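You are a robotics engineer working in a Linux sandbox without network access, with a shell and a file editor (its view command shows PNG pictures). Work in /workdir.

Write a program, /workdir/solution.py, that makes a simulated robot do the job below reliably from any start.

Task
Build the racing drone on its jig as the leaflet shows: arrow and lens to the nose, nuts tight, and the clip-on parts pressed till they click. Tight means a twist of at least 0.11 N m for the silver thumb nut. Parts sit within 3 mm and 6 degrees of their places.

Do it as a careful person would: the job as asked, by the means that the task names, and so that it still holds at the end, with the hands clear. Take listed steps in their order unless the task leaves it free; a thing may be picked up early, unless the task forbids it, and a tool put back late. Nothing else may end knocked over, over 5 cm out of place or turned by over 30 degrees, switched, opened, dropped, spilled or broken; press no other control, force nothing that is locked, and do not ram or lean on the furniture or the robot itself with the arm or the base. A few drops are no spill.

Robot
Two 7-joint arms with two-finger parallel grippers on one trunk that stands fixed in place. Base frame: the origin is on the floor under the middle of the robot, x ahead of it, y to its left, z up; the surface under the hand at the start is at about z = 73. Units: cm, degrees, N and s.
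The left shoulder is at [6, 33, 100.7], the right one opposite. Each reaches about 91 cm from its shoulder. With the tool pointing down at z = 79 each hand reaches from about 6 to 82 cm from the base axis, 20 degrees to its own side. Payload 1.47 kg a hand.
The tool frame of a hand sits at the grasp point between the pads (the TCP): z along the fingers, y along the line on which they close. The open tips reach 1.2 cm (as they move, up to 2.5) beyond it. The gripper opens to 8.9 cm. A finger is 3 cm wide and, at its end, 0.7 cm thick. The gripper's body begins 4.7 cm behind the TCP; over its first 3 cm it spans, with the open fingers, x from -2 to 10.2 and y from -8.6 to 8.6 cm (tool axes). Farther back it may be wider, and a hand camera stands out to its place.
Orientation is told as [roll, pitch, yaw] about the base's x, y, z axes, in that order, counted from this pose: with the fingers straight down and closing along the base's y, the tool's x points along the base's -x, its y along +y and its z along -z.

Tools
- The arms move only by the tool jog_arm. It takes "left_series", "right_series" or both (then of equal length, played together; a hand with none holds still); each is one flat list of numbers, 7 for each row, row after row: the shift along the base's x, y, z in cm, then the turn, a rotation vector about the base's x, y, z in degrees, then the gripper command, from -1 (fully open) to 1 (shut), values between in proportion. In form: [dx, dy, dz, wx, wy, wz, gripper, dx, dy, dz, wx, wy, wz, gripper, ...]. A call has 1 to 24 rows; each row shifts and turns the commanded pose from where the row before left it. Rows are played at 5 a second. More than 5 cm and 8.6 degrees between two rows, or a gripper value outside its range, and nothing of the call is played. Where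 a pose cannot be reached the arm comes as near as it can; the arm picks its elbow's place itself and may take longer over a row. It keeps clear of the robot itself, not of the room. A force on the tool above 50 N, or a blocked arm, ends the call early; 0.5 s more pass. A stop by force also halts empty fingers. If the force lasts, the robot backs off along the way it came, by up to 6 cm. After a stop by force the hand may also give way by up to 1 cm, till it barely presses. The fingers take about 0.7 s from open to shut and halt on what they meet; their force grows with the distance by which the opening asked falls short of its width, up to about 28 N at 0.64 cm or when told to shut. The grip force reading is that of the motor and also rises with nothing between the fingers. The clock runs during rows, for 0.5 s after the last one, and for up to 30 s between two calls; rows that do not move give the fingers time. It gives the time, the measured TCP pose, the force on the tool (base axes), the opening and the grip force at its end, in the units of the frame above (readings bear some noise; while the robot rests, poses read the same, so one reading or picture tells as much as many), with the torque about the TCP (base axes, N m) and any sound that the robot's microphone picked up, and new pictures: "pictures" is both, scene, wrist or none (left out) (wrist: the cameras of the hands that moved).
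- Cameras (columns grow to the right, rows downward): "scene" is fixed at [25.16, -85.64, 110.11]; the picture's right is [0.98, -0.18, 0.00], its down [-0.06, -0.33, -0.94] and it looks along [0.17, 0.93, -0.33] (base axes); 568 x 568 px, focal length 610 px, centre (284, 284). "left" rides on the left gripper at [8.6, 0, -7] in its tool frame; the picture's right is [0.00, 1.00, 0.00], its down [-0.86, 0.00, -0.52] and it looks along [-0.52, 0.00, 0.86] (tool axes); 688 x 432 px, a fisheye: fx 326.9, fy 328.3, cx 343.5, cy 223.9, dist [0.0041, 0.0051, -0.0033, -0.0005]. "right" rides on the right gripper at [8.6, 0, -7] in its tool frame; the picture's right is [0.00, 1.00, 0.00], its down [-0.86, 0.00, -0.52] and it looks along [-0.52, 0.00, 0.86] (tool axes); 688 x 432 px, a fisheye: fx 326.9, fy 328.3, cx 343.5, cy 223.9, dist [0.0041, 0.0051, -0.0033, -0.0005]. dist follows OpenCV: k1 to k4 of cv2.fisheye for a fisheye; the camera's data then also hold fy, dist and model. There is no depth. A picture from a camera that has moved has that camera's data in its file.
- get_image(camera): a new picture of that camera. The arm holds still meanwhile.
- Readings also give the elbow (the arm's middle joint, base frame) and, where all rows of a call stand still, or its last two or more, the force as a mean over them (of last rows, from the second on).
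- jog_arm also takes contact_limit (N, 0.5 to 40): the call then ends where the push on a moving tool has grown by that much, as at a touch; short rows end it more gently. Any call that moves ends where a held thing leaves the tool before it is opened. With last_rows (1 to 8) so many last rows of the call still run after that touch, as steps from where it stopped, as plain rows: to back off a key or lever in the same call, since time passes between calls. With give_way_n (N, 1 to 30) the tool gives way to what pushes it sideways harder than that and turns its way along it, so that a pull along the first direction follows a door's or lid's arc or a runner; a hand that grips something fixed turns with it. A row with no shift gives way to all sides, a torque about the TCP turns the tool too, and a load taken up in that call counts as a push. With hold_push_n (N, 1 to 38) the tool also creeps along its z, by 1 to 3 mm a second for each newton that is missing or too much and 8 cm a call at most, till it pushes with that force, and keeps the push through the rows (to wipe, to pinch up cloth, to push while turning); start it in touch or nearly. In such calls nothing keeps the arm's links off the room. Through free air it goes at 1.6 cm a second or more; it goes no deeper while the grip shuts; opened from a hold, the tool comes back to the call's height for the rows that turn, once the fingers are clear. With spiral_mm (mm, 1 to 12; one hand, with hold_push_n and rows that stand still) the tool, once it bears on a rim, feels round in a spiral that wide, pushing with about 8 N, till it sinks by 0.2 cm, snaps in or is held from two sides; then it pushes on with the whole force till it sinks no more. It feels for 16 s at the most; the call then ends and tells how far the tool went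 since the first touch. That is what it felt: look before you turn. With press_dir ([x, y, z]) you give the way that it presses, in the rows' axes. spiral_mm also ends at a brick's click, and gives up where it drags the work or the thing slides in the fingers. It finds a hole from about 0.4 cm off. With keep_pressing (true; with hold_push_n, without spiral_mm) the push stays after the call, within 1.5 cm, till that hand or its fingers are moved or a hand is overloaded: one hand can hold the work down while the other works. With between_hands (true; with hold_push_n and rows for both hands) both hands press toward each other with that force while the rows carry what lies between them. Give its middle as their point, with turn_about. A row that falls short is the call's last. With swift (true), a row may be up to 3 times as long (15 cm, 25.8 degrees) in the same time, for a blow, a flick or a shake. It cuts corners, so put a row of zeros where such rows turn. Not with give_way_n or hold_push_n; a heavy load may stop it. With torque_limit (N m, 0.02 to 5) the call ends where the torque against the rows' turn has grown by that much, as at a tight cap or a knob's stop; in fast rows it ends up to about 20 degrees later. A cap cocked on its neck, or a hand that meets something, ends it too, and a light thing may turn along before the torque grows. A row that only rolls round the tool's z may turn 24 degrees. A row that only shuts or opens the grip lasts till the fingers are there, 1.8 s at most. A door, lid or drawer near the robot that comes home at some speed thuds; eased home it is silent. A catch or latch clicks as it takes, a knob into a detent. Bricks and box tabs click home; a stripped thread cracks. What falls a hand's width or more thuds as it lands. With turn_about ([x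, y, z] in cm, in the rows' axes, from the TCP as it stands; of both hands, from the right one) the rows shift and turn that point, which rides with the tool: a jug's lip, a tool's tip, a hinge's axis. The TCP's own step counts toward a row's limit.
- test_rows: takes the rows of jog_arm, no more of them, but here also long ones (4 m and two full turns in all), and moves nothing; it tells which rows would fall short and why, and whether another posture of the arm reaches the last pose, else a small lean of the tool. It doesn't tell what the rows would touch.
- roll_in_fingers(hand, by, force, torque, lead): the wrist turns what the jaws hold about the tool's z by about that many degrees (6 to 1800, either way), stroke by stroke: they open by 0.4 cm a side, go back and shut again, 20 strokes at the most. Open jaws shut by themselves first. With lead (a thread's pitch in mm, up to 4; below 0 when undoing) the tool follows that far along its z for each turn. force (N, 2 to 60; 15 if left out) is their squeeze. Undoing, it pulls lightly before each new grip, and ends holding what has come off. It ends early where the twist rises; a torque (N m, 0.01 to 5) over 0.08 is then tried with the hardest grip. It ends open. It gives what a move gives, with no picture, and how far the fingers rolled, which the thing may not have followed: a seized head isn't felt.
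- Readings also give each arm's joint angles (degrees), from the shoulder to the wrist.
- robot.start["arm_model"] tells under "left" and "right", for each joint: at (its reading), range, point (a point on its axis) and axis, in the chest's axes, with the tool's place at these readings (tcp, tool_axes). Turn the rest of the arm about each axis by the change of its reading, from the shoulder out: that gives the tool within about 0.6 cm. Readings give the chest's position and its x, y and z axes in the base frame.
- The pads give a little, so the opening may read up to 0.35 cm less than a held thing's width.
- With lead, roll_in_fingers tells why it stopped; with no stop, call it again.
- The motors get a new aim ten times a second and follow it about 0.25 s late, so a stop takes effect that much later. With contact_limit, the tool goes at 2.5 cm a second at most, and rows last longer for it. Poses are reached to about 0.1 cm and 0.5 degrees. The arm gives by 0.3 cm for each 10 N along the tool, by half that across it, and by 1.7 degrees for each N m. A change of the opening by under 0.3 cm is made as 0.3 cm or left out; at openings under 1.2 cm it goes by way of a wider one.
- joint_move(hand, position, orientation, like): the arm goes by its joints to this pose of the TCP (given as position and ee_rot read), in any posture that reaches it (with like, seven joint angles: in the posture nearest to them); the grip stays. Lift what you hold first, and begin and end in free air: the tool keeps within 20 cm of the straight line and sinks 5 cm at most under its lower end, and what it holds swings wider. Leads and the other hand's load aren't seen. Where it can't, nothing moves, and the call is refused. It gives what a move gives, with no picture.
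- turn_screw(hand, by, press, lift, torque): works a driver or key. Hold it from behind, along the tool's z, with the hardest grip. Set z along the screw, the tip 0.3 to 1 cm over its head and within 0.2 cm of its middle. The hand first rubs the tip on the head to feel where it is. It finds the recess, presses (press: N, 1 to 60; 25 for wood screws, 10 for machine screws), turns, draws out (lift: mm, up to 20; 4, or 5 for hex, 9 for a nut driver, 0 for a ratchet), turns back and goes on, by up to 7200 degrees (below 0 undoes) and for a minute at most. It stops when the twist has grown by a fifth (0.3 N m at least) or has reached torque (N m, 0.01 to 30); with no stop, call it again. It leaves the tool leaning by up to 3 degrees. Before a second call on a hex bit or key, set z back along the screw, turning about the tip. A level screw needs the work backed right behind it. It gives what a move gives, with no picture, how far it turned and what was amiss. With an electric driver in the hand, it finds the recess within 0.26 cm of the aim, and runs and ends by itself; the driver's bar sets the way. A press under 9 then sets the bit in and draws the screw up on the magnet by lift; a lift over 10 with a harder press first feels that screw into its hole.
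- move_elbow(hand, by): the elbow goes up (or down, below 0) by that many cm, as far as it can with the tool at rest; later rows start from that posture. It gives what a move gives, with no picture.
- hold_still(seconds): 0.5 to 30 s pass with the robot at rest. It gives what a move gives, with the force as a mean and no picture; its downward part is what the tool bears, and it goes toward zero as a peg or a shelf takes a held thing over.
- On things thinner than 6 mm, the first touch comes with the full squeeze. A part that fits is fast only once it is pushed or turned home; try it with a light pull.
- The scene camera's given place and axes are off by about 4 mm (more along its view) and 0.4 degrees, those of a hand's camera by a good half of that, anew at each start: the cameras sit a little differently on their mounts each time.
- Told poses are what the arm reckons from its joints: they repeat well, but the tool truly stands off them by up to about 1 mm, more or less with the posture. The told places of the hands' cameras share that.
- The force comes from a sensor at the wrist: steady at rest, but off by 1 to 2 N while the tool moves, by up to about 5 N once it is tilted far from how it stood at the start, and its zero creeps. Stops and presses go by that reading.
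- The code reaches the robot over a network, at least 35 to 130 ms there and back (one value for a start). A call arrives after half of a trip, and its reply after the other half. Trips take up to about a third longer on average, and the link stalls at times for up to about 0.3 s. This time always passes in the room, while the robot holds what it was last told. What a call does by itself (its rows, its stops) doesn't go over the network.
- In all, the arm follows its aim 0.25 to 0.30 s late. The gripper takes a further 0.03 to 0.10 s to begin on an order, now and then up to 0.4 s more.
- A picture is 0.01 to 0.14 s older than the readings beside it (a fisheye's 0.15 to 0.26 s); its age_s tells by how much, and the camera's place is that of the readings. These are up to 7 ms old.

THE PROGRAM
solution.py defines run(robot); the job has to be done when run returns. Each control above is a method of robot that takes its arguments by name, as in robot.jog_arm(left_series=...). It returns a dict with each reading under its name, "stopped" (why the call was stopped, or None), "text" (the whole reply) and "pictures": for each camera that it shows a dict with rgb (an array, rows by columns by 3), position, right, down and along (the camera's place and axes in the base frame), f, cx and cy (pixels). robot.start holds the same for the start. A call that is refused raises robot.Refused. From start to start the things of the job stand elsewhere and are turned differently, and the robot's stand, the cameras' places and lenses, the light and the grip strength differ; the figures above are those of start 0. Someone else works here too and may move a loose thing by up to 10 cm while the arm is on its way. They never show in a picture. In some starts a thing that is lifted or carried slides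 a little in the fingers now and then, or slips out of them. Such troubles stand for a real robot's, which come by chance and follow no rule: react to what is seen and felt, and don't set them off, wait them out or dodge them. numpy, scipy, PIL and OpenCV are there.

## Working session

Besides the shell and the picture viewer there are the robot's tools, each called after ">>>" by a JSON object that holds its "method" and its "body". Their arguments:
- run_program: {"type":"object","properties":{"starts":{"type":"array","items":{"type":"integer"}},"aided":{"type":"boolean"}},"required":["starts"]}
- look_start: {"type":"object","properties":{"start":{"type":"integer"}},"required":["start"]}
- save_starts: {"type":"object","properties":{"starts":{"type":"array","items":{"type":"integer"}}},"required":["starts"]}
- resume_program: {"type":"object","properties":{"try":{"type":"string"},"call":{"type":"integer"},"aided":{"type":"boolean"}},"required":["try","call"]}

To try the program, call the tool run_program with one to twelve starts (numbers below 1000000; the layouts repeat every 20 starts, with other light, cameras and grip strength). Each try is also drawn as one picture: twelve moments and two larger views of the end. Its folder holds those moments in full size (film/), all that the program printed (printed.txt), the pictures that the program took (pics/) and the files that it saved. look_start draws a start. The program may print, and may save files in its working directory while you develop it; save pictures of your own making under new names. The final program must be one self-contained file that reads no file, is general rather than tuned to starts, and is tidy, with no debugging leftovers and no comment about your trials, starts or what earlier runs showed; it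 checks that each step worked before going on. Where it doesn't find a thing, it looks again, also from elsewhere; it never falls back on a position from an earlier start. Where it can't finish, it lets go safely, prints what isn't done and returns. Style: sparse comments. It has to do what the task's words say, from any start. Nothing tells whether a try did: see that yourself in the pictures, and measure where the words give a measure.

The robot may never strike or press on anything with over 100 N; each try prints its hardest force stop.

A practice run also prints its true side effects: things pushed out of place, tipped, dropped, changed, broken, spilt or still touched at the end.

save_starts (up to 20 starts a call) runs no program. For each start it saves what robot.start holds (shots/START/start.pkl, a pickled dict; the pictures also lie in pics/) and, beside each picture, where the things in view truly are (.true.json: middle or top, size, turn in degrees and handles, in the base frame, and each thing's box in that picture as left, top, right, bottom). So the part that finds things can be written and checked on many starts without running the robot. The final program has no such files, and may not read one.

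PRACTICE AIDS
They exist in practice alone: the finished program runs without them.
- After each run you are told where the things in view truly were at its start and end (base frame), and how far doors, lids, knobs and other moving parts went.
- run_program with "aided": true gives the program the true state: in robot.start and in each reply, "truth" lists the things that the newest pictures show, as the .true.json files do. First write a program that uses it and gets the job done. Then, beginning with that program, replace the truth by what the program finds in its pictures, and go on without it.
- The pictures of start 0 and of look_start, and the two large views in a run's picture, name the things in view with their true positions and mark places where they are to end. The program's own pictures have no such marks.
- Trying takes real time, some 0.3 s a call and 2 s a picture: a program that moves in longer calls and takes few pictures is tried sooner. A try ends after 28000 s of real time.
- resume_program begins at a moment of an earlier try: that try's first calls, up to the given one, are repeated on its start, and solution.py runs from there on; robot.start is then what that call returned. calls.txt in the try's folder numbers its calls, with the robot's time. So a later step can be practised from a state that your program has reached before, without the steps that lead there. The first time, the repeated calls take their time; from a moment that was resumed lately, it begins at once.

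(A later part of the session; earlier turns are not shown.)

```bash
cd /workdir && for s in 0 2; do echo "=== $s"; grep -E '^# (UPSET|NOW|NO WAY|fetch|TROUBLE|CRASH|survey|spot)|truth' runs/020_start$s/log.txt | cut -c1-170 | uniq | head -90; done
```

```text
=== 0
# survey 19 of 19 8
# spot red arm score 1.01 sup 0.81 [33.27 35.11 72.98] -76.8
# UPSET red arm [1. 0. 0.] -53.43376647679583 1.5 [50.55 38.68 77.23]
# survey 19 of 19 8
# spot red arm score 1.01 sup 0.91 [52.77 42.71 72.98] -79.5 red arm:0.91/1.01 1:0.34/0.49 2:0.32/0.50
# NOW red arm True
# spot nut score 1.00 sup 0.93 [51.69 -0.39 72.98] 0.2
# CRASH Traceback (most recent call last):
# survey 19 of 19 8
# spot camera pod score 0.80 sup 0.93 [32.41 14.98 72.98] -52.6
# UPSET camera pod [0. 1. 0.] 56 1.0 [31.74  4.92 76.88]
# spot camera pod score 0.70 sup 0.81 [35.63  4.19 72.98] 155.5 camera pod:0.81/0.70 1:0.37/0.97 2:0.53/0.92 3:0.20/0.99 4:0.84/0.96
# survey 19 of 19 8
# spot camera pod score 0.74 sup 0.88 [35.63  4.19 72.98] 156.6 camera pod:0.88/0.74 1:0.66/0.92 2:0.52/0.92 3:0.21/1.02 4:0.80/0.99
# NOW camera pod True
# spot nut score 1.01 sup 0.99 [46.92 -3.61 72.98] -0.1
# UPSET nut [1. 0. 0.] 42.74939010814286 7.80115787235911 [33.6  -3.11 83.71]
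  truth silver thumb nut [30.4, -2.5, 73.6] yaw 150.0 tilt 180
# spot camera pod score 0.64 sup 0.87 [35.67  4.24 72.98] 159.4 camera pod:0.87/0.64 1:0.41/0.97 2:0.59/0.93 3:0.20/0.99 4:0.85/0.96
# survey 19 of 19 8
  truth silver thumb nut [30.4, -2.5, 73.6] yaw 150.0 tilt 180
# spot nut#3 score 1.01 sup 1.00 [30.42 -2.52 72.98] -52.7 nut:0.90/1.01 1:0.48/1.01 2:0.52/1.01 3:1.00/1.01
# NOW nut#3 True
# fetch nut left -32 -12.0 [30.42 -2.52 72.98] [33.28 -4.88 72.98] True
  truth silver thumb nut [30.4, -2.5, 73.6] yaw 150.0 tilt 180
# spot nut#3 score 0.86 sup 0.99 [30.34 -2.4  72.98] 164.3 nut:0.76/1.00 1:0.65/1.00 2:0.61/0.99 3:0.99/0.86
  truth silver thumb nut [30.4, -2.5, 73.6] yaw 150.0 tilt 180
# spot nut#3 score 1.01 sup 1.00 [30.4  -2.52 72.98] -142.6 nut:0.87/1.01 1:0.48/1.01 2:0.46/1.00 3:1.00/1.01
# NOW nut#3 True
# fetch nut left -32 -12.0 [30.4  -2.52 72.98] [33.28 -4.88 72.98] True
  truth silver thumb nut [30.4, -2.5, 73.6] yaw 150.0 tilt 180
# spot nut#3 score 0.89 sup 0.93 [30.39 -2.48 72.98] 142.2 nut:0.63/1.00 1:0.72/1.00 2:0.71/0.98 3:0.93/0.89
  truth silver thumb nut [30.4, -2.5, 73.6] yaw 150.0 tilt 180
# spot nut#3 score 1.02 sup 1.00 [30.42 -2.51 72.98] -37.3 nut:0.89/1.01 1:0.51/1.01 2:0.46/1.00 3:1.00/1.02
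# NOW nut#3 True
# fetch nut left -20 -22.0 [30.42 -2.51 72.98] [33.28 -4.88 72.98] True
  truth silver thumb nut [30.4, -2.5, 73.6] yaw 150.0 tilt 180
# spot nut#3 score 0.93 sup 0.94 [30.33 -2.45 72.98] -142.6 nut:0.78/1.01 1:0.59/1.01 2:0.72/1.00 3:0.94/0.93
  truth silver thumb nut [30.4, -2.5, 73.6] yaw 150.0 tilt 180
# spot nut#3 score 1.01 sup 0.99 [30.37 -2.5  72.98] 52.5 nut:0.86/1.01 1:0.48/1.01 2:0.50/1.00 3:0.99/1.01
# NOW nut#3 True
# fetch nut right -32 -12.0 [30.37 -2.5  72.98] [30.08  8.08 72.98] True
  truth silver thumb nut [30.4, -2.5, 73.6] yaw 150.0 tilt 180
# spot nut#3 score 0.86 sup 0.94 [30.39 -2.57 72.98] -0.3 nut:0.64/1.00 1:0.60/1.00 2:0.59/0.99 3:0.94/0.86
  truth silver thumb nut [30.4, -2.5, 73.6] yaw 150.0 tilt 180
# spot nut score 1.01 sup 0.99 [30.4  -2.55 72.98] -0.0 nut:0.99/1.01 1:0.45/1.01 2:0.51/1.01 3:1.00/1.02
# NOW nut True
# spot blue arm score 0.89 sup 0.85 [44.09  0.94 72.98] -178.3
# UPSET blue arm [1. 0. 0.] -52.816682874161216 5 [38.28 -2.97 80.7 ]
# survey 19 of 19 8
# spot blue arm score 0.92 sup 0.80 [43.77 -5.8  72.98] 160.2 blue arm:0.80/0.92 1:0.24/0.55 2:0.34/0.53
# NOW blue arm True
# spot deck score 0.99 sup 0.75 [ 44.7  -13.1   72.98] 90.7
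# UPSET deck [0. 1. 0.] 56 1.0 [50.49 -1.6  79.  ]
  truth drone top deck [53.4, -1.9, 76.6] yaw 88.0 tilt 70
# spot blue arm score 0.69 sup 0.86 [43.77 -5.84 72.98] 160.1 blue arm:0.86/0.69 1:0.25/0.58 2:0.29/0.55
  truth drone top deck [53.4, -1.9, 76.6] yaw 88.0 tilt 70
# spot deck#2 score 0.80 sup 0.75 [52.21 -1.86 72.97] 177.6 1:0.37/0.66 2:0.75/0.80
# survey 19 of 19 8
  truth drone top deck [53.4, -1.9, 76.6] yaw 88.0 tilt 70
# spot deck#2 score 0.83 sup 0.64 [52.23 -1.86 72.97] 177.6 deck:0.13/0.18 1:0.41/0.67 2:0.64/0.83
# NOW deck#2 True
# fetch deck right -10 -0.0 [52.23 -1.86 72.97] [ 46.   -14.4   72.98] True
  truth drone top deck [53.4, -1.9, 76.6] yaw 88.0 tilt 70
# spot deck score 0.68 sup 0.31 [53.2  -2.19 72.98] 172.2 deck:0.31/0.68 1:0.17/0.50 2:0.12/0.70
# TROUBLE the deck is no longer where it was
  truth drone top deck [53.4, -1.9, 76.6] yaw 88.0 tilt 70
# spot deck#2 score 0.82 sup 0.74 [52.22 -1.9  72.99] 177.5 deck:0.15/0.20 1:0.35/0.71 2:0.74/0.82
# survey 19 of 19 8
  truth drone top deck [53.4, -1.9, 76.6] yaw 88.0 tilt 70
# spot deck#2 score 0.85 sup 0.64 [52.22 -1.89 72.98] 177.6 deck:0.13/0.17 1:0.40/0.64 2:0.64/0.85
# NOW deck#2 True
# fetch deck right -10 -0.0 [52.22 -1.89 72.98] [ 46.   -14.4   72.98] True
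  truth drone top deck [53.4, -1.9, 76.6] yaw 88.0 tilt 70
# spot deck score 0.69 sup 0.32 [53.32 -2.21 72.98] 171.4 deck:0.32/0.69 1:0.14/0.54 2:0.14/0.67
# TROUBLE the deck is no longer where it was
  truth drone top deck [53.4, -1.9, 76.6] yaw 88.0 tilt 70
# spot deck#2 score 0.79 sup 0.67 [52.22 -1.85 72.97] 177.5 deck:0.15/0.19 1:0.31/0.67 2:0.67/0.79
# survey 19 of 19 8
  truth drone top deck [53.4, -1.9, 76.6] yaw 88.0 tilt 70
# spot deck#2 score 0.84 sup 0.67 [52.24 -1.9  72.98] 177.5 deck:0.15/0.19 1:0.38/0.66 2:0.67/0.84
# NOW deck#2 True
# fetch deck right -10 -0.0 [52.24 -1.9  72.98] [ 46.   -14.4   72.98] True
  truth drone top deck [53.4, -1.9, 76.6] yaw 88.0 tilt 70
# spot deck score 0.69 sup 0.30 [53.31 -2.18 72.98] 170.9 deck:0.30/0.69 1:0.14/0.54 2:0.13/0.69
# TROUBLE the deck is no longer where it was
  truth drone top deck [53.4, -1.9, 76.6] yaw 88.0 tilt 70
# spot deck#2 score 0.82 sup 0.75 [52.22 -1.9  72.98] 177.4 1:0.41/0.70 2:0.75/0.82
# survey 19 of 19 8
  truth drone top deck [53.4, -1.9, 76.6] yaw 88.0 tilt 70
=== 2
# survey 19 of 19 8
# spot red arm score 1.01 sup 0.71 [25.03 19.83 72.98] -63.4
# UPSET red arm [1. 0. 0.] 52.11640724736054 1.5 [ 50.83 -23.59  77.16]
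# survey 19 of 19 8
# spot red arm score 1.02 sup 0.74 [ 54.41 -25.61  72.98] 121.4 red arm:0.74/1.02 1:0.28/0.50 2:0.36/0.44
# NOW red arm True
# spot nut score 1.01 sup 0.88 [47.6  15.37 72.98] -0.5
# UPSET nut [0. 1. 0.] 45.923842772715474 4.427542792329237 [31.17 -6.83 80.28]
  truth silver thumb nut [29.7, -9.0, 73.8] yaw 143.0 tilt 47
# survey 19 of 19 8
  truth silver thumb nut [29.7, -9.0, 73.8] yaw 143.0 tilt 47
# spot nut#1 score 1.00 sup 0.75 [29.62 -9.01 72.98] -142.2 nut:0.43/0.97 1:0.75/1.00 2:0.44/1.00 3:0.45/1.00
# NOW nut#1 True
# fetch nut left 0 -0.0 [29.62 -9.01 72.98] [49.2  17.6  72.98] True
  truth silver thumb nut [29.7, -9.0, 73.8] yaw 143.0 tilt 47
# spot nut score 0.99 sup 0.68 [29.28 -9.26 72.98] 0.0 nut:0.68/0.99 1:0.75/1.01 2:0.43/1.01 3:0.62/1.00
  truth silver thumb nut [29.7, -9.0, 73.8] yaw 143.0 tilt 47
# spot nut#1 score 0.98 sup 0.68 [29.63 -9.05 72.98] -142.4 nut:0.41/0.84 1:0.68/0.98 2:0.49/1.00 3:0.43/0.95
# NOW nut#1 True
# fetch nut left 0 -0.0 [29.63 -9.05 72.98] [49.2  17.6  72.98] True
  truth silver thumb nut [29.7, -9.0, 73.8] yaw 143.0 tilt 47
# spot nut score 0.99 sup 0.73 [29.25 -9.3  72.98] -0.9 nut:0.73/0.99 1:0.78/1.01 2:0.51/1.01 3:0.76/1.00
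  truth silver thumb nut [29.7, -9.0, 73.8] yaw 143.0 tilt 47
# spot nut#1 score 0.99 sup 0.73 [29.63 -9.06 72.98] -142.7 nut:0.50/0.92 1:0.73/0.99 2:0.55/1.01 3:0.42/0.99
# NOW nut#1 True
# fetch nut left 0 -0.0 [29.63 -9.06 72.98] [49.2  17.6  72.98] True
  truth silver thumb nut [29.7, -9.0, 73.8] yaw 143.0 tilt 47
# spot nut#1 score 1.01 sup 0.77 [29.61 -9.09 72.98] -147.2 nut:0.68/0.99 1:0.77/1.01 2:0.47/1.01 3:0.71/1.01
  truth silver thumb nut [29.8, -9.0, 73.9] yaw 141.0 tilt 46
# spot nut score 1.00 sup 0.99 [49.13 17.71 72.98] -0.2 nut:0.99/1.00 1:0.50/1.01 2:0.52/1.01 3:1.00/1.01
# NOW nut True
# spot camera pod score 0.88 sup 0.96 [34.5  37.12 72.98] -105.0
# UPSET camera pod [0. 1. 0.] 56 1.0 [28.63 -8.   76.87]
  truth orange camera pod [30.7, -8.0, 74.2] yaw -91.0 tilt 50
# spot camera pod#2 score 0.97 sup 0.56 [32.09 -8.11 72.98] -93.1 camera pod:0.37/0.21 1:0.55/0.98 2:0.56/0.97 3:0.52/0.97 4:0.45/0.97
# survey 19 of 19 8
  truth orange camera pod [30.7, -8.0, 74.2] yaw -91.0 tilt 50
# spot camera pod#1 score 0.97 sup 0.54 [30.9  -7.89 72.98] 91.6 camera pod:0.37/0.45 1:0.54/0.97 2:0.52/0.97 3:0.44/0.96 4:0.37/0.96
# NOW camera pod#1 True
# fetch camera pod right -32 -12.0 [30.9  -7.89 72.98] [30.    5.33 72.98] True
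  truth orange camera pod [30.7, -8.0, 74.2] yaw -91.0 tilt 50
# spot camera pod score 0.33 sup 0.36 [30.96 -8.28 72.98] 124.3 camera pod:0.36/0.33 1:0.32/0.99 2:0.44/0.99 3:0.33/0.97 4:0.41/0.96
# TROUBLE the camera pod is no longer where it was
  truth orange camera pod [30.7, -8.0, 74.2] yaw -91.0 tilt 50
# spot camera pod#3 score 0.97 sup 0.56 [31.32 -7.94 72.98] 90.8 camera pod:0.43/0.29 1:0.55/0.98 2:0.54/0.99 3:0.56/0.97 4:0.42/0.97
# survey 19 of 19 8
  truth orange camera pod [30.7, -8.0, 74.2] yaw -91.0 tilt 50
# spot camera pod score 0.27 sup 0.68 [31.6  -8.01 72.98] 179.0 camera pod:0.68/0.27 1:0.57/1.01 2:0.58/1.00 3:0.57/0.99 4:0.43/0.99
# NOW camera pod True
# spot nut score 1.01 sup 0.90 [61.17 -7.82 72.98] -0.6 nut:0.90/1.01 1:0.71/1.00 2:0.54/1.01 3:0.73/0.97
# UPSET nut [1. 0. 0.] 55.25563020019682 2.5453840078686465 [31.34  6.14 78.5 ]
  truth silver thumb nut [31.4, 5.9, 73.8] yaw -7.0 tilt 90
# spot camera pod#4 score 1.00 sup 0.60 [31.57 -7.95 72.98] -178.1 camera pod:0.42/0.37 1:0.54/1.00 2:0.39/1.00 3:0.46/1.00 4:0.60/1.00
  truth silver thumb nut [31.4, 5.9, 73.8] yaw -7.0 tilt 90
# spot nut#2 score 0.98 sup 0.93 [31.3   6.2  72.98] -95.9 nut:0.60/0.39 1:0.53/0.97 2:0.93/0.98 3:0.59/0.97
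# survey 19 of 19 8
  truth silver thumb nut [31.4, 5.9, 73.8] yaw -7.0 tilt 90
# spot nut#2 score 0.95 sup 0.86 [31.29  6.15 72.98] -96.8 nut:0.45/0.35 1:0.46/0.94 2:0.86/0.95 3:0.50/0.95
# NOW nut#2 True
# fetch nut left -20 -22.0 [31.29  6.15 72.98] [30.    1.6  72.98] True
  truth silver thumb nut [31.4, 5.9, 73.8] yaw -7.0 tilt 90
# spot nut#2 score 0.99 sup 0.91 [31.29  6.11 72.98] 81.3 nut:0.67/0.49 1:0.71/1.00 2:0.91/0.99 3:0.69/0.95
  truth silver thumb nut [31.4, 5.9, 73.8] yaw -7.0 tilt 90
# spot nut#2 score 0.99 sup 0.84 [31.32  6.16 72.98] -98.3 nut:0.54/0.34 1:0.54/0.98 2:0.84/0.99 3:0.51/0.97
# NOW nut#2 True
# fetch nut left -20 -22.0 [31.32  6.16 72.98] [30.    1.6  72.98] True
  truth silver thumb nut [31.4, 5.9, 73.8] yaw -7.0 tilt 90
# spot nut#2 score 0.97 sup 0.94 [31.32  6.08 72.98] 81.7 nut:0.66/0.46 1:0.71/0.99 2:0.94/0.97 3:0.75/0.92
  truth silver thumb nut [31.4, 5.9, 73.8] yaw -7.0 tilt 90
# spot nut#2 score 0.99 sup 0.77 [31.32  6.12 72.98] -99.8 nut:0.52/0.41 1:0.51/0.98 2:0.77/0.99 3:0.53/0.97
# NOW nut#2 True
# fetch nut left -20 -22.0 [31.32  6.12 72.98] [30.    1.6  72.98] True
  truth silver thumb nut [31.4, 5.9, 73.8] yaw -7.0 tilt 90
# spot nut#1 score 0.98 sup 0.75 [31.27  6.07 72.98] -89.3 nut:0.55/0.75 1:0.75/0.98 2:0.71/0.98 3:0.63/0.92
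  truth silver thumb nut [31.4, 5.9, 73.8] yaw -7.0 tilt 90
# spot nut#2 score 0.97 sup 0.87 [31.3   6.15 72.98] -95.9 nut:0.44/0.38 1:0.49/0.97 2:0.87/0.97 3:0.48/0.96
# NOW nut#2 True
# fetch nut left -20 -22.0 [31.3   6.15 72.98] [30.    1.6  72.98] True
  truth silver thumb nut [31.4, 5.9, 73.8] yaw -7.0 tilt 90
# spot nut#2 score 0.97 sup 0.95 [31.29  6.12 72.98] 82.9 nut:0.50/0.60 1:0.68/0.98 2:0.95/0.97 3:0.55/0.92
  truth silver thumb nut [31.4, 5.9, 73.8] yaw -7.0 tilt 90
# spot nut#2 score 0.97 sup 0.94 [31.31  6.13 72.98] -99.6 nut:0.53/0.42 1:0.53/0.94 2:0.94/0.97 3:0.50/0.92
# NOW nut#2 True
# fetch nut left -20 -22.0 [31.31  6.13 72.98] [30.    1.6  72.98] True
  truth silver thumb nut [31.4, 5.9, 73.8] yaw -7.0 tilt 90
# spot nut#2 score 0.99 sup 0.78 [31.31  6.09 72.98] 79.3 nut:0.68/0.82 1:0.78/0.97 2:0.78/0.99 3:0.49/0.93
  truth silver thumb nut [31.4, 5.9, 73.8] yaw -7.0 tilt 90
# spot nut#2 score 0.97 sup 0.84 [31.33  6.19 72.98] -99.6 nut:0.47/0.37 1:0.53/0.97 2:0.84/0.97 3:0.49/0.94
# NOW nut#2 True
# fetch nut left -20 -22.0 [31.33  6.19 72.98] [30.    1.6  72.98] True
```

```bash
cd /workdir && cat src/e_plan.py; sed -n 272,312p src/f_task.py
```

```text
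# ---------------------------------------------------------------- grips

LEANS = (0, 10, -10, 20, -20, 32, -32)


class Grip:
    """A hold on a lying part, with the finger tips at this point. A direct one takes the part straight to its place
    or, if it has fallen over, into a better way to lie; the others only serve to fetch it."""

    def __init__(self, width, tips, yaw, pitch, direct):
        self.width, self.pitch, self.direct, self.short = width, pitch, direct, 0
        self.T = pose(tips, tool(yaw, pitch)) @ pose((0, 0, -tip_reach(width)))


def grips(width, x, z, yaws, steepest, low=None, pitches=LEANS):
    """Grips with the tips at (x, 0, z), direct up to the steepest lean. Leaning tips keep their lower corner at z or,
    on a round part, reach as far down its side as low allows."""
    out = []
    for yaw, pitch in product(yaws, pitches):
        edge = np.sign(pitch) * tool(yaw, pitch)[:, 0]
        corner, inset = z, 1.5
        if low is not None and pitch:
            corner = max(low, z - 1.5 * edge[2])
            inset = max((z - corner) / edge[2], 0.7)
        out.append(Grip(width, [x, 0, corner + inset * edge[2]] + (1.5 - inset) * edge, yaw, pitch, abs(pitch) <= steepest))
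    return out


def righting_grips(kind, centre, width):
    """Grips on a fallen part that close along the axis about which it has to be turned.
    The turn may stop short by a few degrees, which the part then falls by itself."""
    out, tips = [], fingers(width).corners
    for yaw, pitch in product((0, 180), LEANS + (44, 56)):
        for depth, aside in product((0.8, 0.4, 0), (0, -0.15, 0.4, -0.4, 0.9, -0.9)):
            grip = Grip(width, carry(kind.lies, centre) + tool(yaw, pitch) @ [aside, 0, depth], yaw, pitch, False)
            if (carry(grip.T, tips)[:, 2].min() > 0.03
                    and hand_clearance(grip.T, width + 0.6, [Thing(kind, kind.lies)])[0] > 0.05):
                out.append(grip)
                break
    for grip, short in product(out, (22, 12, 0)):
        short *= np.sign(grip.T[1, 1])
        turned = kind.better.lies @ inv(kind.lies) @ grip.T @ pose(turn=rot(Y * short))
        part, tip, body = (carry(turned, points)[:, 2].min()
                           for points in (carry(inv(grip.T), kind.lying_shape.corners), tips, BODY.corners))
        if part < tip + 1.2 and body > min(part, tip) + 1.1:
            grip.direct, grip.short = True, short
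    return out


def hand_clearance(T, gap, things):
    """How far the fingers, and how far the hand's body, stay from the things."""
    out = []
    for part in (fingers(gap), BODY):
        least = 9.0
        for thing in things:
            between, shape = inv(T) @ thing.T, thing.kind.shape
            if norm(between[:3, 3]) < thing.kind.radius + (14 if part is not BODY else 24):
                least = min(least, part.clearance(carry(between, shape.cloud)).min(),
                            shape.clearance(carry(inv(between), part.corners)).min())
        out.append(least)
    return out


QUARTERS = (0, 90, 180, 270)
GRIPS = {
    CLAMP: grips(5.49, 0, 0.03, QUARTERS, 0), CLAMP_ON_BLOCK: grips(5.49, 0, 0.85, QUARTERS, 0),
    SPEED: grips(4.09, 0, 0.06, QUARTERS, 0), FLIGHT: grips(4.09, 0, 0.06, QUARTERS, 0),
    POD: grips(2.6, 0, 1.0, (0, 180), 10),
    DECK: grips(5.49, 0, 2.0, (0, 180), 0), NUT: grips(1.77, 0, 0.6, range(0, 360, 30), 0, 0.08),
    BATTERY: grips(2.9, 0, 1.5, (0, 180), 10) + grips(7.38, 0, 1.5, (90, 270), -1),
    ANTENNA: grips(1.8, -2.0, 0.55, (0, 180), -1) + grips(1.45, 0.9, 0.2, [0], 56, pitches=(50, 56))}
for _kind in ARMS.values():
    GRIPS[_kind] = (grips(1.47, 3.5, 0.08, [0], 20) + grips(1.47, 3.5, 0.08, [180], -1)
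                    + grips(2.7, MOTOR, 1.0, (45, 90, 135, 225, 270, 315), -1, 0.55))
for _kind in PROPELLERS.values():
    GRIPS[_kind] = grips(1.36, 0, 0.82, range(0, 360, 30), 20, 0.78)


# The sides that a part may fall on, each righted by way of the one before it, and where and how wide it is held.
FALLS = [*((arm, [side], (MOTOR, 0, 1.46), 2.7) for arm in ARMS.values() for side in (Y, -Y)),
         (NUT, [X - Z], (0, 0, 0.82), 1.77), (NUT, [X, Z], (0, 0, 0.82), 1.77),
         (POD, [Y], (0.5, 0, 1.4), 2.95), (POD, [-Y], (0.5, 0, 1.4), 2.95), (POD, [-X, Z], (0, 0, 1.3), 2.6),
         (DECK, [Y], (0, 0, 2.93), 8.3), (DECK, [X], (0, 0, 2.93), 5.49), (BATTERY, [X], (0, 0, 1.5), 2.9)]
for _kind, _sides, _centre, _width in FALLS:
    for _side in _sides:
        _kind = fallen_kind(_kind, _side, _centre)
        GRIPS[_kind] = righting_grips(_kind, _centre, _width)


def rests(name, fallen=False):
    """The ways in which this part may lie; it is set down in the first."""
    return [kind for kind in GRIPS if kind.name == name and (fallen or kind.better is None)]


class Step:
    """One part's place, told in the frame of the jig or of the part that an earlier step, the host, put in.
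    Above that place the part meets posts, pins or a rim at the entries, and a clip or thread at stop."""

    def __init__(self, kind, place, yaw, entries, stop=0.0, clips=False, host=None):
        self.kind, self.stop, self.clips, self.host = kind, stop, clips, host
        self.part, self.regrips, self.roomy = None, 0, {}
        self.entries = [z - place[2] for z in entries]
        period = 30 if kind is NUT or kind in PROPELLERS.values() else 90 if kind is ANTENNA else kind.period
        self.goals = [pose(place, yaw + float(angle)) for angle in range(0, 360, period)]


def leaflet_steps():
    colours, both = ('blue', 'red') * 2, (POST_TIP, PIN_TIP)
    stack, rim = PLATE_TOP + 0.9, PLATE_TOP + SOCKET_DEPTH
    arms = [Step(ARMS[colours[k]], (a * POST, b * POST, PLATE_TOP + 0.03), 45 + 90 * k, both)
            for k, (a, b) in enumerate(CORNERS)]
    deck = Step(DECK, (0, 0, stack), 0, [POST_TIP, POST_TIP - 2.8])
    return arms + [
        Step(CLAMP, (0, 0, stack - 0.3), 0, both),
        Step(SPEED, (0, 0, stack), 0, [PIN_TIP]),
        Step(FLIGHT, (0, 0, stack + 0.8), 0, [PIN_TIP]),
        Step(ANTENNA, (TAIL_SOCKET, 0, PLATE_TOP + 0.03), 0, [rim], 0.17, True),
        Step(POD, (NOSE_SOCKET, 0, PLATE_TOP + 0.03), 0, [rim], 0.15, True),
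        deck,
        *(Step(NUT, (a * POST, b * POST, stack + 3.05), 0, [POST_TIP], 0.6) for a, b in CORNERS),
        Step(BATTERY, (0, 0, 3.1), 0, [3.5], 0.16, True, deck),
        *(Step(PROPELLERS[colour], (MOTOR, 0, 2.29), 0, [SHAFT_TIP], 0.22, True, arm)
          for colour, arm in zip(colours, arms))]
            if best and cost >= best[0]:
                break
            if (hand, grip) not in extra:
                extra[hand, grip] = self.pick_cost(hand, thing, grip)
            if extra[hand, grip] is None or (best and cost + extra[hand, grip] >= best[0]):
                continue
            if self.has_room(hand, grip, step, put):
                best = cost + extra[hand, grip], hand, grip, goal
        return best

    def clearing(self, hand, thing, grip, kind, step):
        """Where on the bare table the hand can lay the thing down as this kind, if possible so that it can go in
        from there: the thing as it will lie, and the hand's pose."""
        others, righting = self.others(thing), kind is thing.kind.better
        space = self.table.space(others)
        places = np.dstack([self.table.xy, np.full(space.shape, self.level)])[::8, ::8][space[::8, ::8] > 2.5]
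        middle = kind.lying_shape.cloud.mean(0) * [1, 1, 0]
        held = inv(thing.kind.lies) @ grip.T @ pose(turn=rot(Y * grip.short * righting))
        bulk = np.vstack([fingers(grip.width).corners, carry(inv(grip.T), thing.kind.lying_shape.corners)])
        costs = [abs(hand.distance(pose(p)) - 46) + 0.6 * norm(p - self.jig.place) for p in places]
        tried = []
        for place in places[np.argsort(costs)]:
            if len(tried) > 25 or any(norm(place - p) < 5 for p in tried):
                continue
            things = [Thing(kind, pose(place, float(yaw)) @ pose(-middle) @ kind.lies) for yaw in range(0, 360, 45)]
            things = [t for t in things if space[tuple(self.table.cells(t.cloud).T)].min() > 1.5
                      and self.table.leaflet.clearance(t.cloud).min() > 3]
            tried += [place] if things else []
            options = []
            for laid in things:
                T = shifted(laid.T @ held, -Z * self.height(laid.T @ held, bulk))
                if self.room(hand, T, grip.width + 1.0, others) > 0.5:
                    choice = self.choose(laid, step)
                    if choice or righting:
                        options.append(((choice[0] if choice else 99) + self.effort(hand, T), laid, T))
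            if options:
                return min(options, key=lambda o: o[0])[1:]
        return None

    # ------------------------------------------------------------ taking a part
```

```bash
cd /workdir && for s in 4 16; do echo "=== $s"; grep -E '^# (UPSET|NOW|NO WAY|fetch|TROUBLE|CRASH)|truth' runs/020_start$s/log.txt | cut -c1-110 | awk '!seen[$0]++' | head -48; done; grep -A14 CRASH runs/020_start0/log.txt | cut -c1-150 | head -16
```

```text
=== 4
# UPSET red arm [1. 0. 0.] -60.80042501975705 1.5 [36.4  -5.49 77.89]
  truth red motor arm [35.0, -4.6, 74.1] yaw -3.0 tilt 90
# NOW red arm True
# UPSET nut [0. 1. 0.] 41.21114737119367 2.323182963435375 [36.01  0.14 78.26]
  truth silver thumb nut [33.6, 1.7, 73.8] yaw 32.0 tilt 90
# NOW nut#2 True
# fetch nut left -32 -12.0 [30.31 -2.89 73.01] [49.2  33.6  73.01] True
# TROUBLE the fingers met something
# fetch nut left -32 -12.0 [34.59 -3.19 73.01] [36.4   1.6  73.01] True
# fetch nut right -32 -12.0 [34.59 -3.19 73.01] [36.4   1.6  73.01] True
# TROUBLE the nut is no longer where it was
# NOW nut True
# CRASH Traceback (most recent call last):
  truth silver thumb nut [33.7, 1.7, 73.8] yaw 32.0 tilt 90
# UPSET nut [1. 0. 0.] 39.291552576695075 5.755630044214971 [32.82  6.59 81.68]
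# fetch nut left -32 -12.0 [34.65 -3.01 73.01] [49.2  33.6  73.01] True
# fetch nut right -32 -12.0 [34.58 -3.16 73.01] [30.    8.   73.01] True
# fetch nut left -32 -12.0 [30.31 -2.77 73.01] [49.2  33.6  73.01] True
# fetch nut left -32 -12.0 [35.3  -3.04 73.01] [36.4   1.6  73.01] True
# fetch nut left -32 -12.0 [34.65 -3.12 73.01] [36.4   1.6  73.01] True
# fetch nut left -32 -12.0 [34.17 -3.08 73.01] [36.4   1.6  73.01] True
  truth red motor arm [35.0, -4.5, 74.1] yaw -3.0 tilt 90
  truth red motor arm [34.9, -4.5, 74.1] yaw -4.0 tilt 90
# UPSET deck [0. 1. 0.] 56 1.0 [47.29 -1.6  79.02]
  truth drone top deck [50.1, -2.0, 76.6] yaw 87.0 tilt 70
# NOW deck#2 True
# fetch deck right -10 -0.0 [48.96 -1.96 73.01] [ 49.2  -11.2   73.01] True
# TROUBLE the deck is no longer where it was
# fetch deck right -10 -0.0 [48.96 -1.94 73.  ] [ 49.2  -11.2   73.01] True
# fetch deck right -10 -0.0 [48.95 -1.89 73.  ] [ 49.2  -11.2   73.01] True
# fetch deck right -10 -0.0 [48.94 -1.86 73.01] [ 49.2  -11.2   73.01] True
# fetch deck right -10 -0.0 [48.96 -1.93 73.01] [ 49.2  -11.2   73.01] True
# fetch deck right -10 -0.0 [48.97 -1.92 73.01] [ 49.2  -11.2   73.01] True
=== 16
# UPSET red arm [1. 0. 0.] 54.489484514154206 1.5 [25.86 -4.5  77.31]
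# NOW red arm True
# UPSET nut [0. 1. 0.] 36.44404527296316 1.7989486759343134 [47.88 20.45 77.76]
  truth silver thumb nut [47.2, 23.3, 73.6] yaw -70.0 tilt 180
# NOW nut True
# CRASH Traceback (most recent call last):
# UPSET nut [1. 0. 0.] 38.91241839972365 5.130052284720844 [41.36 20.8  81.07]
# UPSET deck [0. 1. 0.] 56 1.0 [24.89  1.6  79.04]
  truth drone top deck [27.8, 2.1, 76.6] yaw 89.0 tilt 70
# NOW deck#2 True
# fetch deck right -10 -0.0 [26.67  2.09 72.98] [ 46.  -11.2  73. ] True
# TROUBLE the deck is no longer where it was
# fetch deck right -10 -0.0 [26.59  2.09 72.97] [ 46.  -11.2  73. ] True
# fetch deck right -10 -0.0 [26.63  2.11 72.97] [ 46.  -11.2  73. ] True
# fetch deck right -10 -0.0 [26.66  2.03 72.97] [ 46.  -11.2  73. ] True
# fetch deck right -10 -0.0 [26.61  2.1  72.98] [ 46.  -11.2  73. ] True
# fetch deck right -10 -0.0 [26.68  2.06 73.01] [ 46.  -11.2  73. ] True
# CRASH Traceback (most recent call last):
  File "solution.py", line 1937, in run
    try: upset(b,*p)
         ~~~~~^^^^^^
  File "solution.py", line 1912, in upset
    if b.pick(hand,thing,grip,place[1]): break
       ~~~~~~^^^^^^^^^^^^^^^^^^^^^^^^^^
  File "solution.py", line 1609, in pick
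    raise Trouble(f'the grip on the {thing.kind.name} is amiss')
<run_path>.Trouble: the grip on the nut is amiss

99 left jog_arm {'left_series': 2} -> [51.66 -0.31 76.  ] [ 0.2  0.1 89.9] F[0.1 0.  0. ] M[-0.01  0.01  0.  ] gap 2.07 
100 left jog_arm {'left_series': 5} -> [51.65 -0.35 86.  ] [ 0.2  0.  89.9] F[ 0.4 -0.2  0. ] M[ 0.03  0.06 -0.01] gap 2.07 
101 left jog_arm {'left_series': 2} -> [51.66 -0.35 85.99] [ 0.2  0.  90.3] F[0. 0. 0.] M[0.   0.01 0.  ] gap 8.88 
102 left jog_arm {'left_series': 2} -> [51.64 -0.33 88.24] [ 0.2  0.1 90.3] F[0.  0.2 0. ] M[-0.03  0.01  0.  ] gap 8.88 
```

```bash
cd /workdir && cat src/b_parts.py; cat dev/o1.py
```

```text
# ---------------------------------------------------------------- the kit
# Each part's origin is at its underside, with x towards the nose.

POST, PIN, MOTOR = 2.7, 1.525, 7.46
PLATE_TOP, POST_TIP, PIN_TIP, SHAFT_TIP = 1.667, 6.8, 4.55, 3.1
NOSE_SOCKET, TAIL_SOCKET, SOCKET_DEPTH = 5.8, -5.82, 0.52


def square(half):
    return rectangle(-half, half, -half, half)


def corner_patch(a, b, inner, outer):
    return rectangle(*sorted((a * inner, a * outer)), *sorted((b * inner, b * outer)))


def walls(shape, x, a, b, thick, z0, z1):
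    for r in (rectangle(x - a - thick, x - a, -b, b), rectangle(x + a, x + a + thick, -b, b),
              rectangle(x - a - thick, x + a + thick, b, b + thick),
              rectangle(x - a - thick, x + a + thick, -b - thick, -b)):
        shape.block(r, z0, z1)


def jig_shape():
    s = Shape(0.2).prism(rounded(square(9.92), 0.9), 0, 0.38, 'grey', 'tb')
    for a, b in CORNERS:
        s.prism(circle(1.07, a * 7.99, b * 7.99), 0.38, PLATE_TOP, 'dark')
        s.mark(circle(0.11, a * 2.5, b * 9.0, 8), 0.585, 'dark')
        s.block(circle(0.3, a * POST, b * POST, 6), PLATE_TOP, POST_TIP)
        s.block(circle(0.2, a * PIN, b * PIN, 6), PLATE_TOP, PIN_TIP)
        s.block(rectangle(*sorted((a * 4.6, a * 6.9)), *sorted((b * 2.0, b * 2.6))), 0.3, PLATE_TOP + 0.3)
    for a in (1, -1):
        s.block(rectangle(*sorted((a * 7.4, a * 8.1)), -1.55, 1.55), 0.3, PLATE_TOP + 0.3)
    plate = rounded(mirrored([[7.525, 2.02], [4.12, 2.02], [3.45, 3.49]]), 0.5)
    s.prism(plate, PLATE_TOP - 0.25, PLATE_TOP, 'dark', 't', False)
    s.block(square(3.33), PLATE_TOP - 0.25, PLATE_TOP).block(rectangle(-7.2, 7.2, -3.1, 3.1), 0.3, PLATE_TOP - 0.25)
    rim = PLATE_TOP + SOCKET_DEPTH
    for tone, x, a, b in (('orange', NOSE_SOCKET, 1.11, 1.4), ('green', TAIL_SOCKET, 1.0, 1.0)):
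        s.prism(rectangle(x - a - 0.19, x + a + 0.19, -b - 0.19, b + 0.19), PLATE_TOP, rim, tone, 'tbv', False)
        s.prism(rectangle(x - a, x + a, -b, b)[::-1], PLATE_TOP, rim, tone, 'tb', False)
        walls(s, x, a, b, 0.19, PLATE_TOP, rim)
    return s


def arm_shape(colour):
    """The origin is the post hole, and x points to the motor."""
    outline = np.array([[-2.43, -0.65], [1.4, -0.74], [6.0, -0.6], [6.0, 0.6], [1.4, 0.74], [-2.43, 0.65]])
    ends = rounded(outline, 0.35)
    s = Shape().prism(np.vstack([ends[:4], outline[1:5], ends[-4:]]), 0, 0.5, 'dark')
    s.rows = [row for row in s.rows if row[0] < 5.7]
    s.prism(circle(1.45, MOTOR), 0, 0.5, 'dark', 'b').block(circle(1.3, MOTOR, 0, 8), 0.5, 0.85)
    s.prism(circle(1.335, MOTOR), 0.85, 2.08, colour).block(circle(0.3, MOTOR, 0, 6), 2.08, SHAFT_TIP)
    s.prism(rectangle(3.15, 4.26, -0.45, 0.45), 0.5, 0.72, colour, 'tb')
    return s.mark(circle(0.28, 0, 0, 16), 0.5, 'any').mark(circle(0.2, -1.662, 0, 12), 0.5, 'any')


def clamp_shape():
    ear = np.array([[2.387, 1.2], [3.376, 2.02], [3.376, 3.2]])
    s = Shape().prism(rounded(mirrored(np.vstack([ear, ear[::-1, ::-1]])), 0.65), 0, 0.3, 'yellow', 'tbv', False)
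    s.block(square(2.35), 0, 0.3)
    for a, b in CORNERS:
        s.block(corner_patch(a, b, 2.1, 3.25), 0, 0.3)
        s.mark(circle(0.28, a * POST, b * POST, 16), 0.3, 'any').mark(circle(0.2, a * PIN, b * PIN, 12), 0.3, 'any')
    return s


def board_shape(colour):
    s = Shape().prism(rounded(square(2.045), 0.3), 0.34, 0.5, 'purple' if colour == 'purple' else 'teal')
    for a, b in CORNERS:
        s.prism(circle(0.425, a * PIN, b * PIN, 16), 0.5, 0.8, 'any' if colour == 'purple' else 'orange')
        s.mark(circle(0.195, a * PIN, b * PIN, 12), 0.8, 'dark').block(circle(0.425, a * PIN, b * PIN, 8), 0, 0.34)
    if colour == 'purple':
        half = [[0.79, 0.83], [0.79, 0.32], [0.0, 0.32]]
        return s.mark([[1.82, 0]] + half + [[x, -y] for x, y in half[::-1]], 0.5, 'bright')
    return s.prism(rectangle(-1.6, 1.6, -1.0, 1.0), 0.5, 0.8, 'bright', 'tb')


def pod_shape():
    s = Shape().prism(rounded(rectangle(-0.985, 0.985, -1.28, 1.28), 0.25), 0, 2.63, 'orange', 'tbvc')
    return s.prism(circle(0.655), 0.5, 1.88, 'dark', frame=pose((0, 0, 1.4), rot(Y * 75)))


def antenna_shape():
    s = Shape().prism(rounded(square(0.89), 0.25), 0, 1.9, 'green')
    return s.prism(circle(0.245, sides=12), 1.9, 4.23, 'dark', 'v').prism(circle(0.697), 4.23, 5.95, 'green')


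def deck_shape():
    outline = rounded(mirrored([[4.185, 1.7], [3.39, 2.25], [3.39, 3.39], [2.07, 3.39], [1.16, 2.39]]), 0.3)
    s = Shape().prism(outline, 2.8, 3.07, 'dark', 'tbv', False)
    s.block(rectangle(-3.38, 3.38, -2.38, 2.38), 2.8, 3.07).block(rectangle(-4.15, 4.15, -1.7, 1.7), 2.8, 3.07)
    for a, b in CORNERS:
        s.block(corner_patch(a, b, 1.9, 3.35), 2.8, 3.07)
        s.prism(circle(0.455, a * POST, b * POST, 16), 0, 2.8, 'purple', 'bv')
        s.mark(circle(0.285, a * POST, b * POST, 16), 3.07, 'dark')
    walls(s, 0, 3.76, 1.51, 0.25, 3.07, 3.35)
    return s.mark(rectangle(-3.755, 3.755, -1.505, 1.505), 3.35, 'any')


def nut_shape():
    s = Shape(0.08).prism(circle(0.87), 0.35, 1.3, 'any', 'tbvc').block(circle(0.5, sides=8), 0, 0.35)
    return s.mark(circle(0.252, sides=16), 1.3, 'dark').mark(circle(0.252, sides=16), 0, 'dark', pose(turn=DOWN))


def battery_shape():
    outline = rounded(rectangle(-3.665, 3.665, -1.415, 1.415), 0.22)
    s = Shape(0.16).prism(outline, 0.02, 3.0, 'yellow', 'tc', False).prism(outline, 0.02, 3.0, 'any', 'b', False)
    s.prism(rounded(rectangle(-3.7, 3.7, -1.45, 1.45), 0.24), 0.2, 2.8, 'yellow', 'v')
    return s.block(rectangle(-3.55, 3.55, -1.3, 1.3), 0, 3.0)


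def propeller_shape(colour):
    s = Shape().prism(circle(0.69), 0, 1.1, colour, 'bv').prism(circle(0.665), 1.1, 1.38, 'any', 'tv')
    s.mark(circle(0.455), 1.6, 'any').block(circle(0.5, sides=8), 1.38, 1.6)
    span = [1.0, 2.0, 3.2, 4.5, 5.5, 6.28]
    low = np.c_[span, [0.25, 0.36, 0.52, 0.66, 0.84, 0.67], [0.33, 0.24, 0.21, 0.25, 0.3, 0.48]]
    high = np.c_[span, [-0.29, -0.52, -0.78, -0.89, -0.77, -0.31], [0.64, 0.72, 0.73, 0.69, 0.66, 0.61]]
    edge = np.vstack([high, low[::-1]])
    edge = edge if colour == 'red' else edge[::-1] * [1, -1, 1]
    for angle in (0.0, 120.0, 240.0):
        blade = pose(turn=angle)
        rim = carry(blade, edge)
        for a, b in zip(rim, rim[1:]):
            s.edge(a, b, Z, unit(np.cross(b - a, Z)), colour, 2)
        s.block([[0.7, -0.25], [3.6, -0.75], [6.25, -0.65], [6.25, 0.65], [3.6, 0.75], [0.7, 0.25]], 0.4, 0.6, blade)
    return s


def ring(radius, z, count=8, x=0.0):
    return np.c_[circle(radius, x, 0, count), np.full(count, z)]


def dots(xs, ys, z):
    return np.array([(x, y, z) for x in xs for y in ys], float)


def spun(points, times):
    return np.vstack([carry(pose(turn=360.0 * k / times), points) for k in range(times)])


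class Kind:
    """A sort of part, as it lies. spots lists the colours it shows from above; a colour with - is one it doesn't
    show there. A part that has fallen over has a better way to lie, into which one turn of the hand brings it."""

    def __init__(self, name, shape, period, spots, lies=np.eye(4), better=None):
        self.name, self.shape, self.period, self.spots, self.lies = name, shape, period, spots, lies
        self.better = better
        self.lying_shape = Shape().add(shape, lies)
        self.radius = float(np.linalg.norm(self.lying_shape.corners[:, :2], axis=1).max())


def fallen_kind(better, side, centre):
    """The part fallen on this side; its centre is over the origin, and x points to what should be its top."""
    down, height = better.shape.settled(unit(side))
    across = unit(np.cross(better.lies[2, :3], down))
    lies = pose((0, 0, height), np.array([np.cross(down, across), across, -down]))
    lies = shifted(lies, -carry(lies, centre) * [1, 1, 0])
    kind = Kind(better.name, better.shape, 360, [], lies, better)
    inside = np.vstack([0.6 * s[2] + 0.4 * s[2].mean(0) for s in kind.lying_shape.solids])
    inside = np.unique(np.c_[np.rint(inside[:, :2] / 0.3) * 0.3, np.rint(inside[:, 2] * 2) / 2], axis=0)
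    around = dots(np.arange(-14, 14.0), np.arange(-14, 14.0), 0)
    gaps = np.linalg.norm(around[:, None, :2] - kind.lying_shape.cloud[:, :2], axis=-1).min(1)
    kind.spots = [('odd', inside[::len(inside) // 40 + 1]), ('-odd', around[(gaps > 0.9) & (gaps < 1.7)])]
    return kind


def arm_kind(colour):
    return Kind(colour + ' arm', arm_shape(colour), 360, [
        (colour, np.vstack([ring(1.05, 2, 8, MOTOR), dots([3.7], [0], 0.5)])),
        ('dark', dots([-2, -1, 0.7, 1.5, 2.3, 5], [-0.3, 0.3], 0.5)),
        ('-dark', np.vstack([dots([-1.5, 0.5, 2.5, 4], [-1.4, 1.4], 0.5), dots([-3.2], [-0.3, 0, 0.3], 0.5)]))])


def clamp_kind(height):
    z = height + 0.3
    return Kind('clamp plate', clamp_shape(), 90, [
        ('yellow', spun(dots([1, 2], [0, 2], z), 4)), ('yellow', spun([[3.1, 2.4, z], [2.4, 3.1, z]], 4)),
        ('-yellow', spun([[3, 0.6, z], [3, -0.6, z], [3.9, 2.7, z], [3.9, -2.7, z]], 4))], pose((0, 0, height)))


def propeller_kind(colour):
    blade = dots([1.8, 2.6, 3.4, 4.2, 5.0, 5.7], [-0.2, 0.1], 0.5)
    return Kind(colour + ' propeller', propeller_shape(colour), 120, [
        (colour, carry(pose(turn=angle), blade)) for angle in (0.0, 120.0, 240.0)] + [
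        ('-' + colour, spun(np.vstack([dots([-2, -4], [0], 0.5), dots([4], [-1.6, 1.6], 0.5)]), 3))])


JIG = Kind('jig', jig_shape(), 360, [
    ('orange', np.vstack([dots([4.6, 7.0], [-1, 0, 1], 2), dots([5.3, 6.3], [-1.5, 1.5], 2)])),
    ('green', np.vstack([dots([-4.75, -6.9], [-0.6, 0.6], 2), dots([-5.3, -6.3], [-1.1, 1.1], 2)])),
    ('dark', dots([-3.5, -0.5, 0.5, 3.5], [-0.7, 0.7], 1.5)),
    ('pale', np.vstack([dots([-9, -5, 0, 5, 9], [-5.5, 5.5], 0.5), dots([-5, 0, 5], [-9, 9], 0.5)]))])
ARMS = {colour: arm_kind(colour) for colour in ('red', 'blue')}
PROPELLERS = {colour: propeller_kind(colour) for colour in ('red', 'blue')}
CLAMP, CLAMP_ON_BLOCK = clamp_kind(0.0), clamp_kind(1.2)
BLOCK = Kind('block', Shape().block(square(1.5), 0, 1.2), 90, [])
SPEED = Kind('speed board', board_shape('green'), 180, [
    ('green', dots([-0.7, 0, 0.7], [-1.25, 1.25], 0.5)), ('-plain', spun(dots([1.75], [-1.5, 0, 1.5], 0.5), 4)),
    ('-green', dots([-1.2, 0, 1.2], [-0.5, 0.5], 1)), ('golden', dots([-PIN, PIN], [-PIN, PIN], 1)),
    ('plain', spun(dots([2.7], [-1.3, 1.3], 0.5), 4))])
FLIGHT = Kind('flight board', board_shape('purple'), 360, [
    ('purple', np.vstack([dots([-0.7, 0, 0.7], [-1.2, 1.2], 0.5), dots([1.7], [-0.75, 0.75], 0.5)])),
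    ('-purple', dots([0.3, 0.7, 1.1], [0], 0.5)), ('-light', dots([-0.5, -0.8], [0], 0.5)),
    ('light', dots([0.4, 0.7, 1.0], [0], 0.5)), ('plain', spun(dots([2.7], [-1.3, 1.3], 0.5), 4))])
POD = Kind('camera pod', pod_shape(), 360, [
    ('orange', dots([-0.6, 0, 0.6], [-0.9, 0, 0.9], 2.5)), ('dark', dots([1.35, 1.6], [-0.25, 0.25], 2)),
    ('-orange', np.vstack([dots([-0.5, 0.5], [-2, 2], 1.5), dots([-1.8, 1.8], [-0.8, 0.8], 1.5)])),
    ('plain', ring(3.2, 0))])
ANTENNA = Kind('antenna', antenna_shape(), 360, [
    ('green', dots([-2.7, -2.1, -1.4], [-0.65, 0, 0.65], 1.5)), ('green', dots([1.6, 2.1, 2.6], [-0.35, 0.35], 1)),
    ('dark', dots([-0.5, 0, 0.5], [0], 1)),
    ('-green', np.vstack([dots([0], [-0.8, 0.8], 1), dots([1.7, 2.5], [-1, 1], 1), dots([-3.6, 3.6], [0], 1)])),
    ('plain', dots([-2, 0, 2], [-2.2, 2.2], 0))], pose((-3, 0, 0.89), rot(Y * 90)))
DECK = Kind('deck', deck_shape(), 180, [
    ('dark', dots([-3.7, -2, 0, 2, 3.7], [-1.2, 1.2], 3)), ('dark', dots([-2.7, 2.7], [-2.2, 2.2, -3.1, 3.1], 3)),
    ('-dark', np.vstack([dots([-0.6, 0.6], [-3.2, 3.2], 3), dots([-2.7, 2.7], [-4.2, 4.2], 3)])),
    ('-dark', dots([-5, 5], [-2.5, 0, 2.5], 3))])
NUT = Kind('nut', nut_shape(), 1, [
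    ('pit', dots([0], [0], 1.25)), ('pale', ring(0.6, 1.25)), ('plain', ring(1.9, 0)), ('-pale', ring(1.4, 1.25))])
BATTERY = Kind('battery', battery_shape(), 180, [
    ('yellow', dots([-3.2, -1.6, 0, 1.6, 3.2], [-1, 1], 3)), ('yellow', dots([-3.2, 0, 3.2], [-1, 1], 0)),
    ('-yellow', np.vstack([dots([-2.5, 0, 2.5], [-2.1, 2.1], z) for z in (0, 3)] + [dots([-4.4, 4.4], [0], 3)]))])


@lru_cache(maxsize=None)
def finger_shape(gap):
    """Both fingers with their links, in the tool's frame."""
    s = Shape()
    for side in (1, -1):
        finger = pose((0, side * gap / 2, tip_reach(gap) + 0.05), np.array([side * X, -Z, side * Y]).T)
        s.prism(rounded(rectangle(-1.52, 1.52, 0.16, 3.8), 0.3), 0, 0.21, 'dark', frame=finger)
        s.prism(rounded(rectangle(-1.57, 1.57, 0, 4.0), 0.45), 0.21, 0.68, 'dark', solid=False, frame=finger)
        s.block(rectangle(-1.55, 1.55, 0, 4.0), 0.21, 0.68, finger)
        s.block(rectangle(-1.15, 1.15, 1.3, 4.5), 0.6, 1.25, finger)
        s.block(rectangle(-1.9, 1.9, 3.6, 8), 0.1, 3.5, finger)
    return s


def fingers(gap):
    return finger_shape(round(float(gap), 2))


BODY = Shape().block(rectangle(-3.8, 3.8, -6.5, 6.5), -18, -4.7).block(rectangle(-7, 0, -3.5, 3.5), -16, -8)
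BODY.block(rectangle(0, 10.6, -1.8, 1.8), -15, -5.2).block(circle(6, sides=8), -34, -15)
import sys,os; sys.path.insert(0,'/workdir/dev')
from dv import *
loadsrc(globals())
os.chdir('/tmp'); exec(open('/workdir/dev/h_base.py').read()); os.chdir('/workdir')
```

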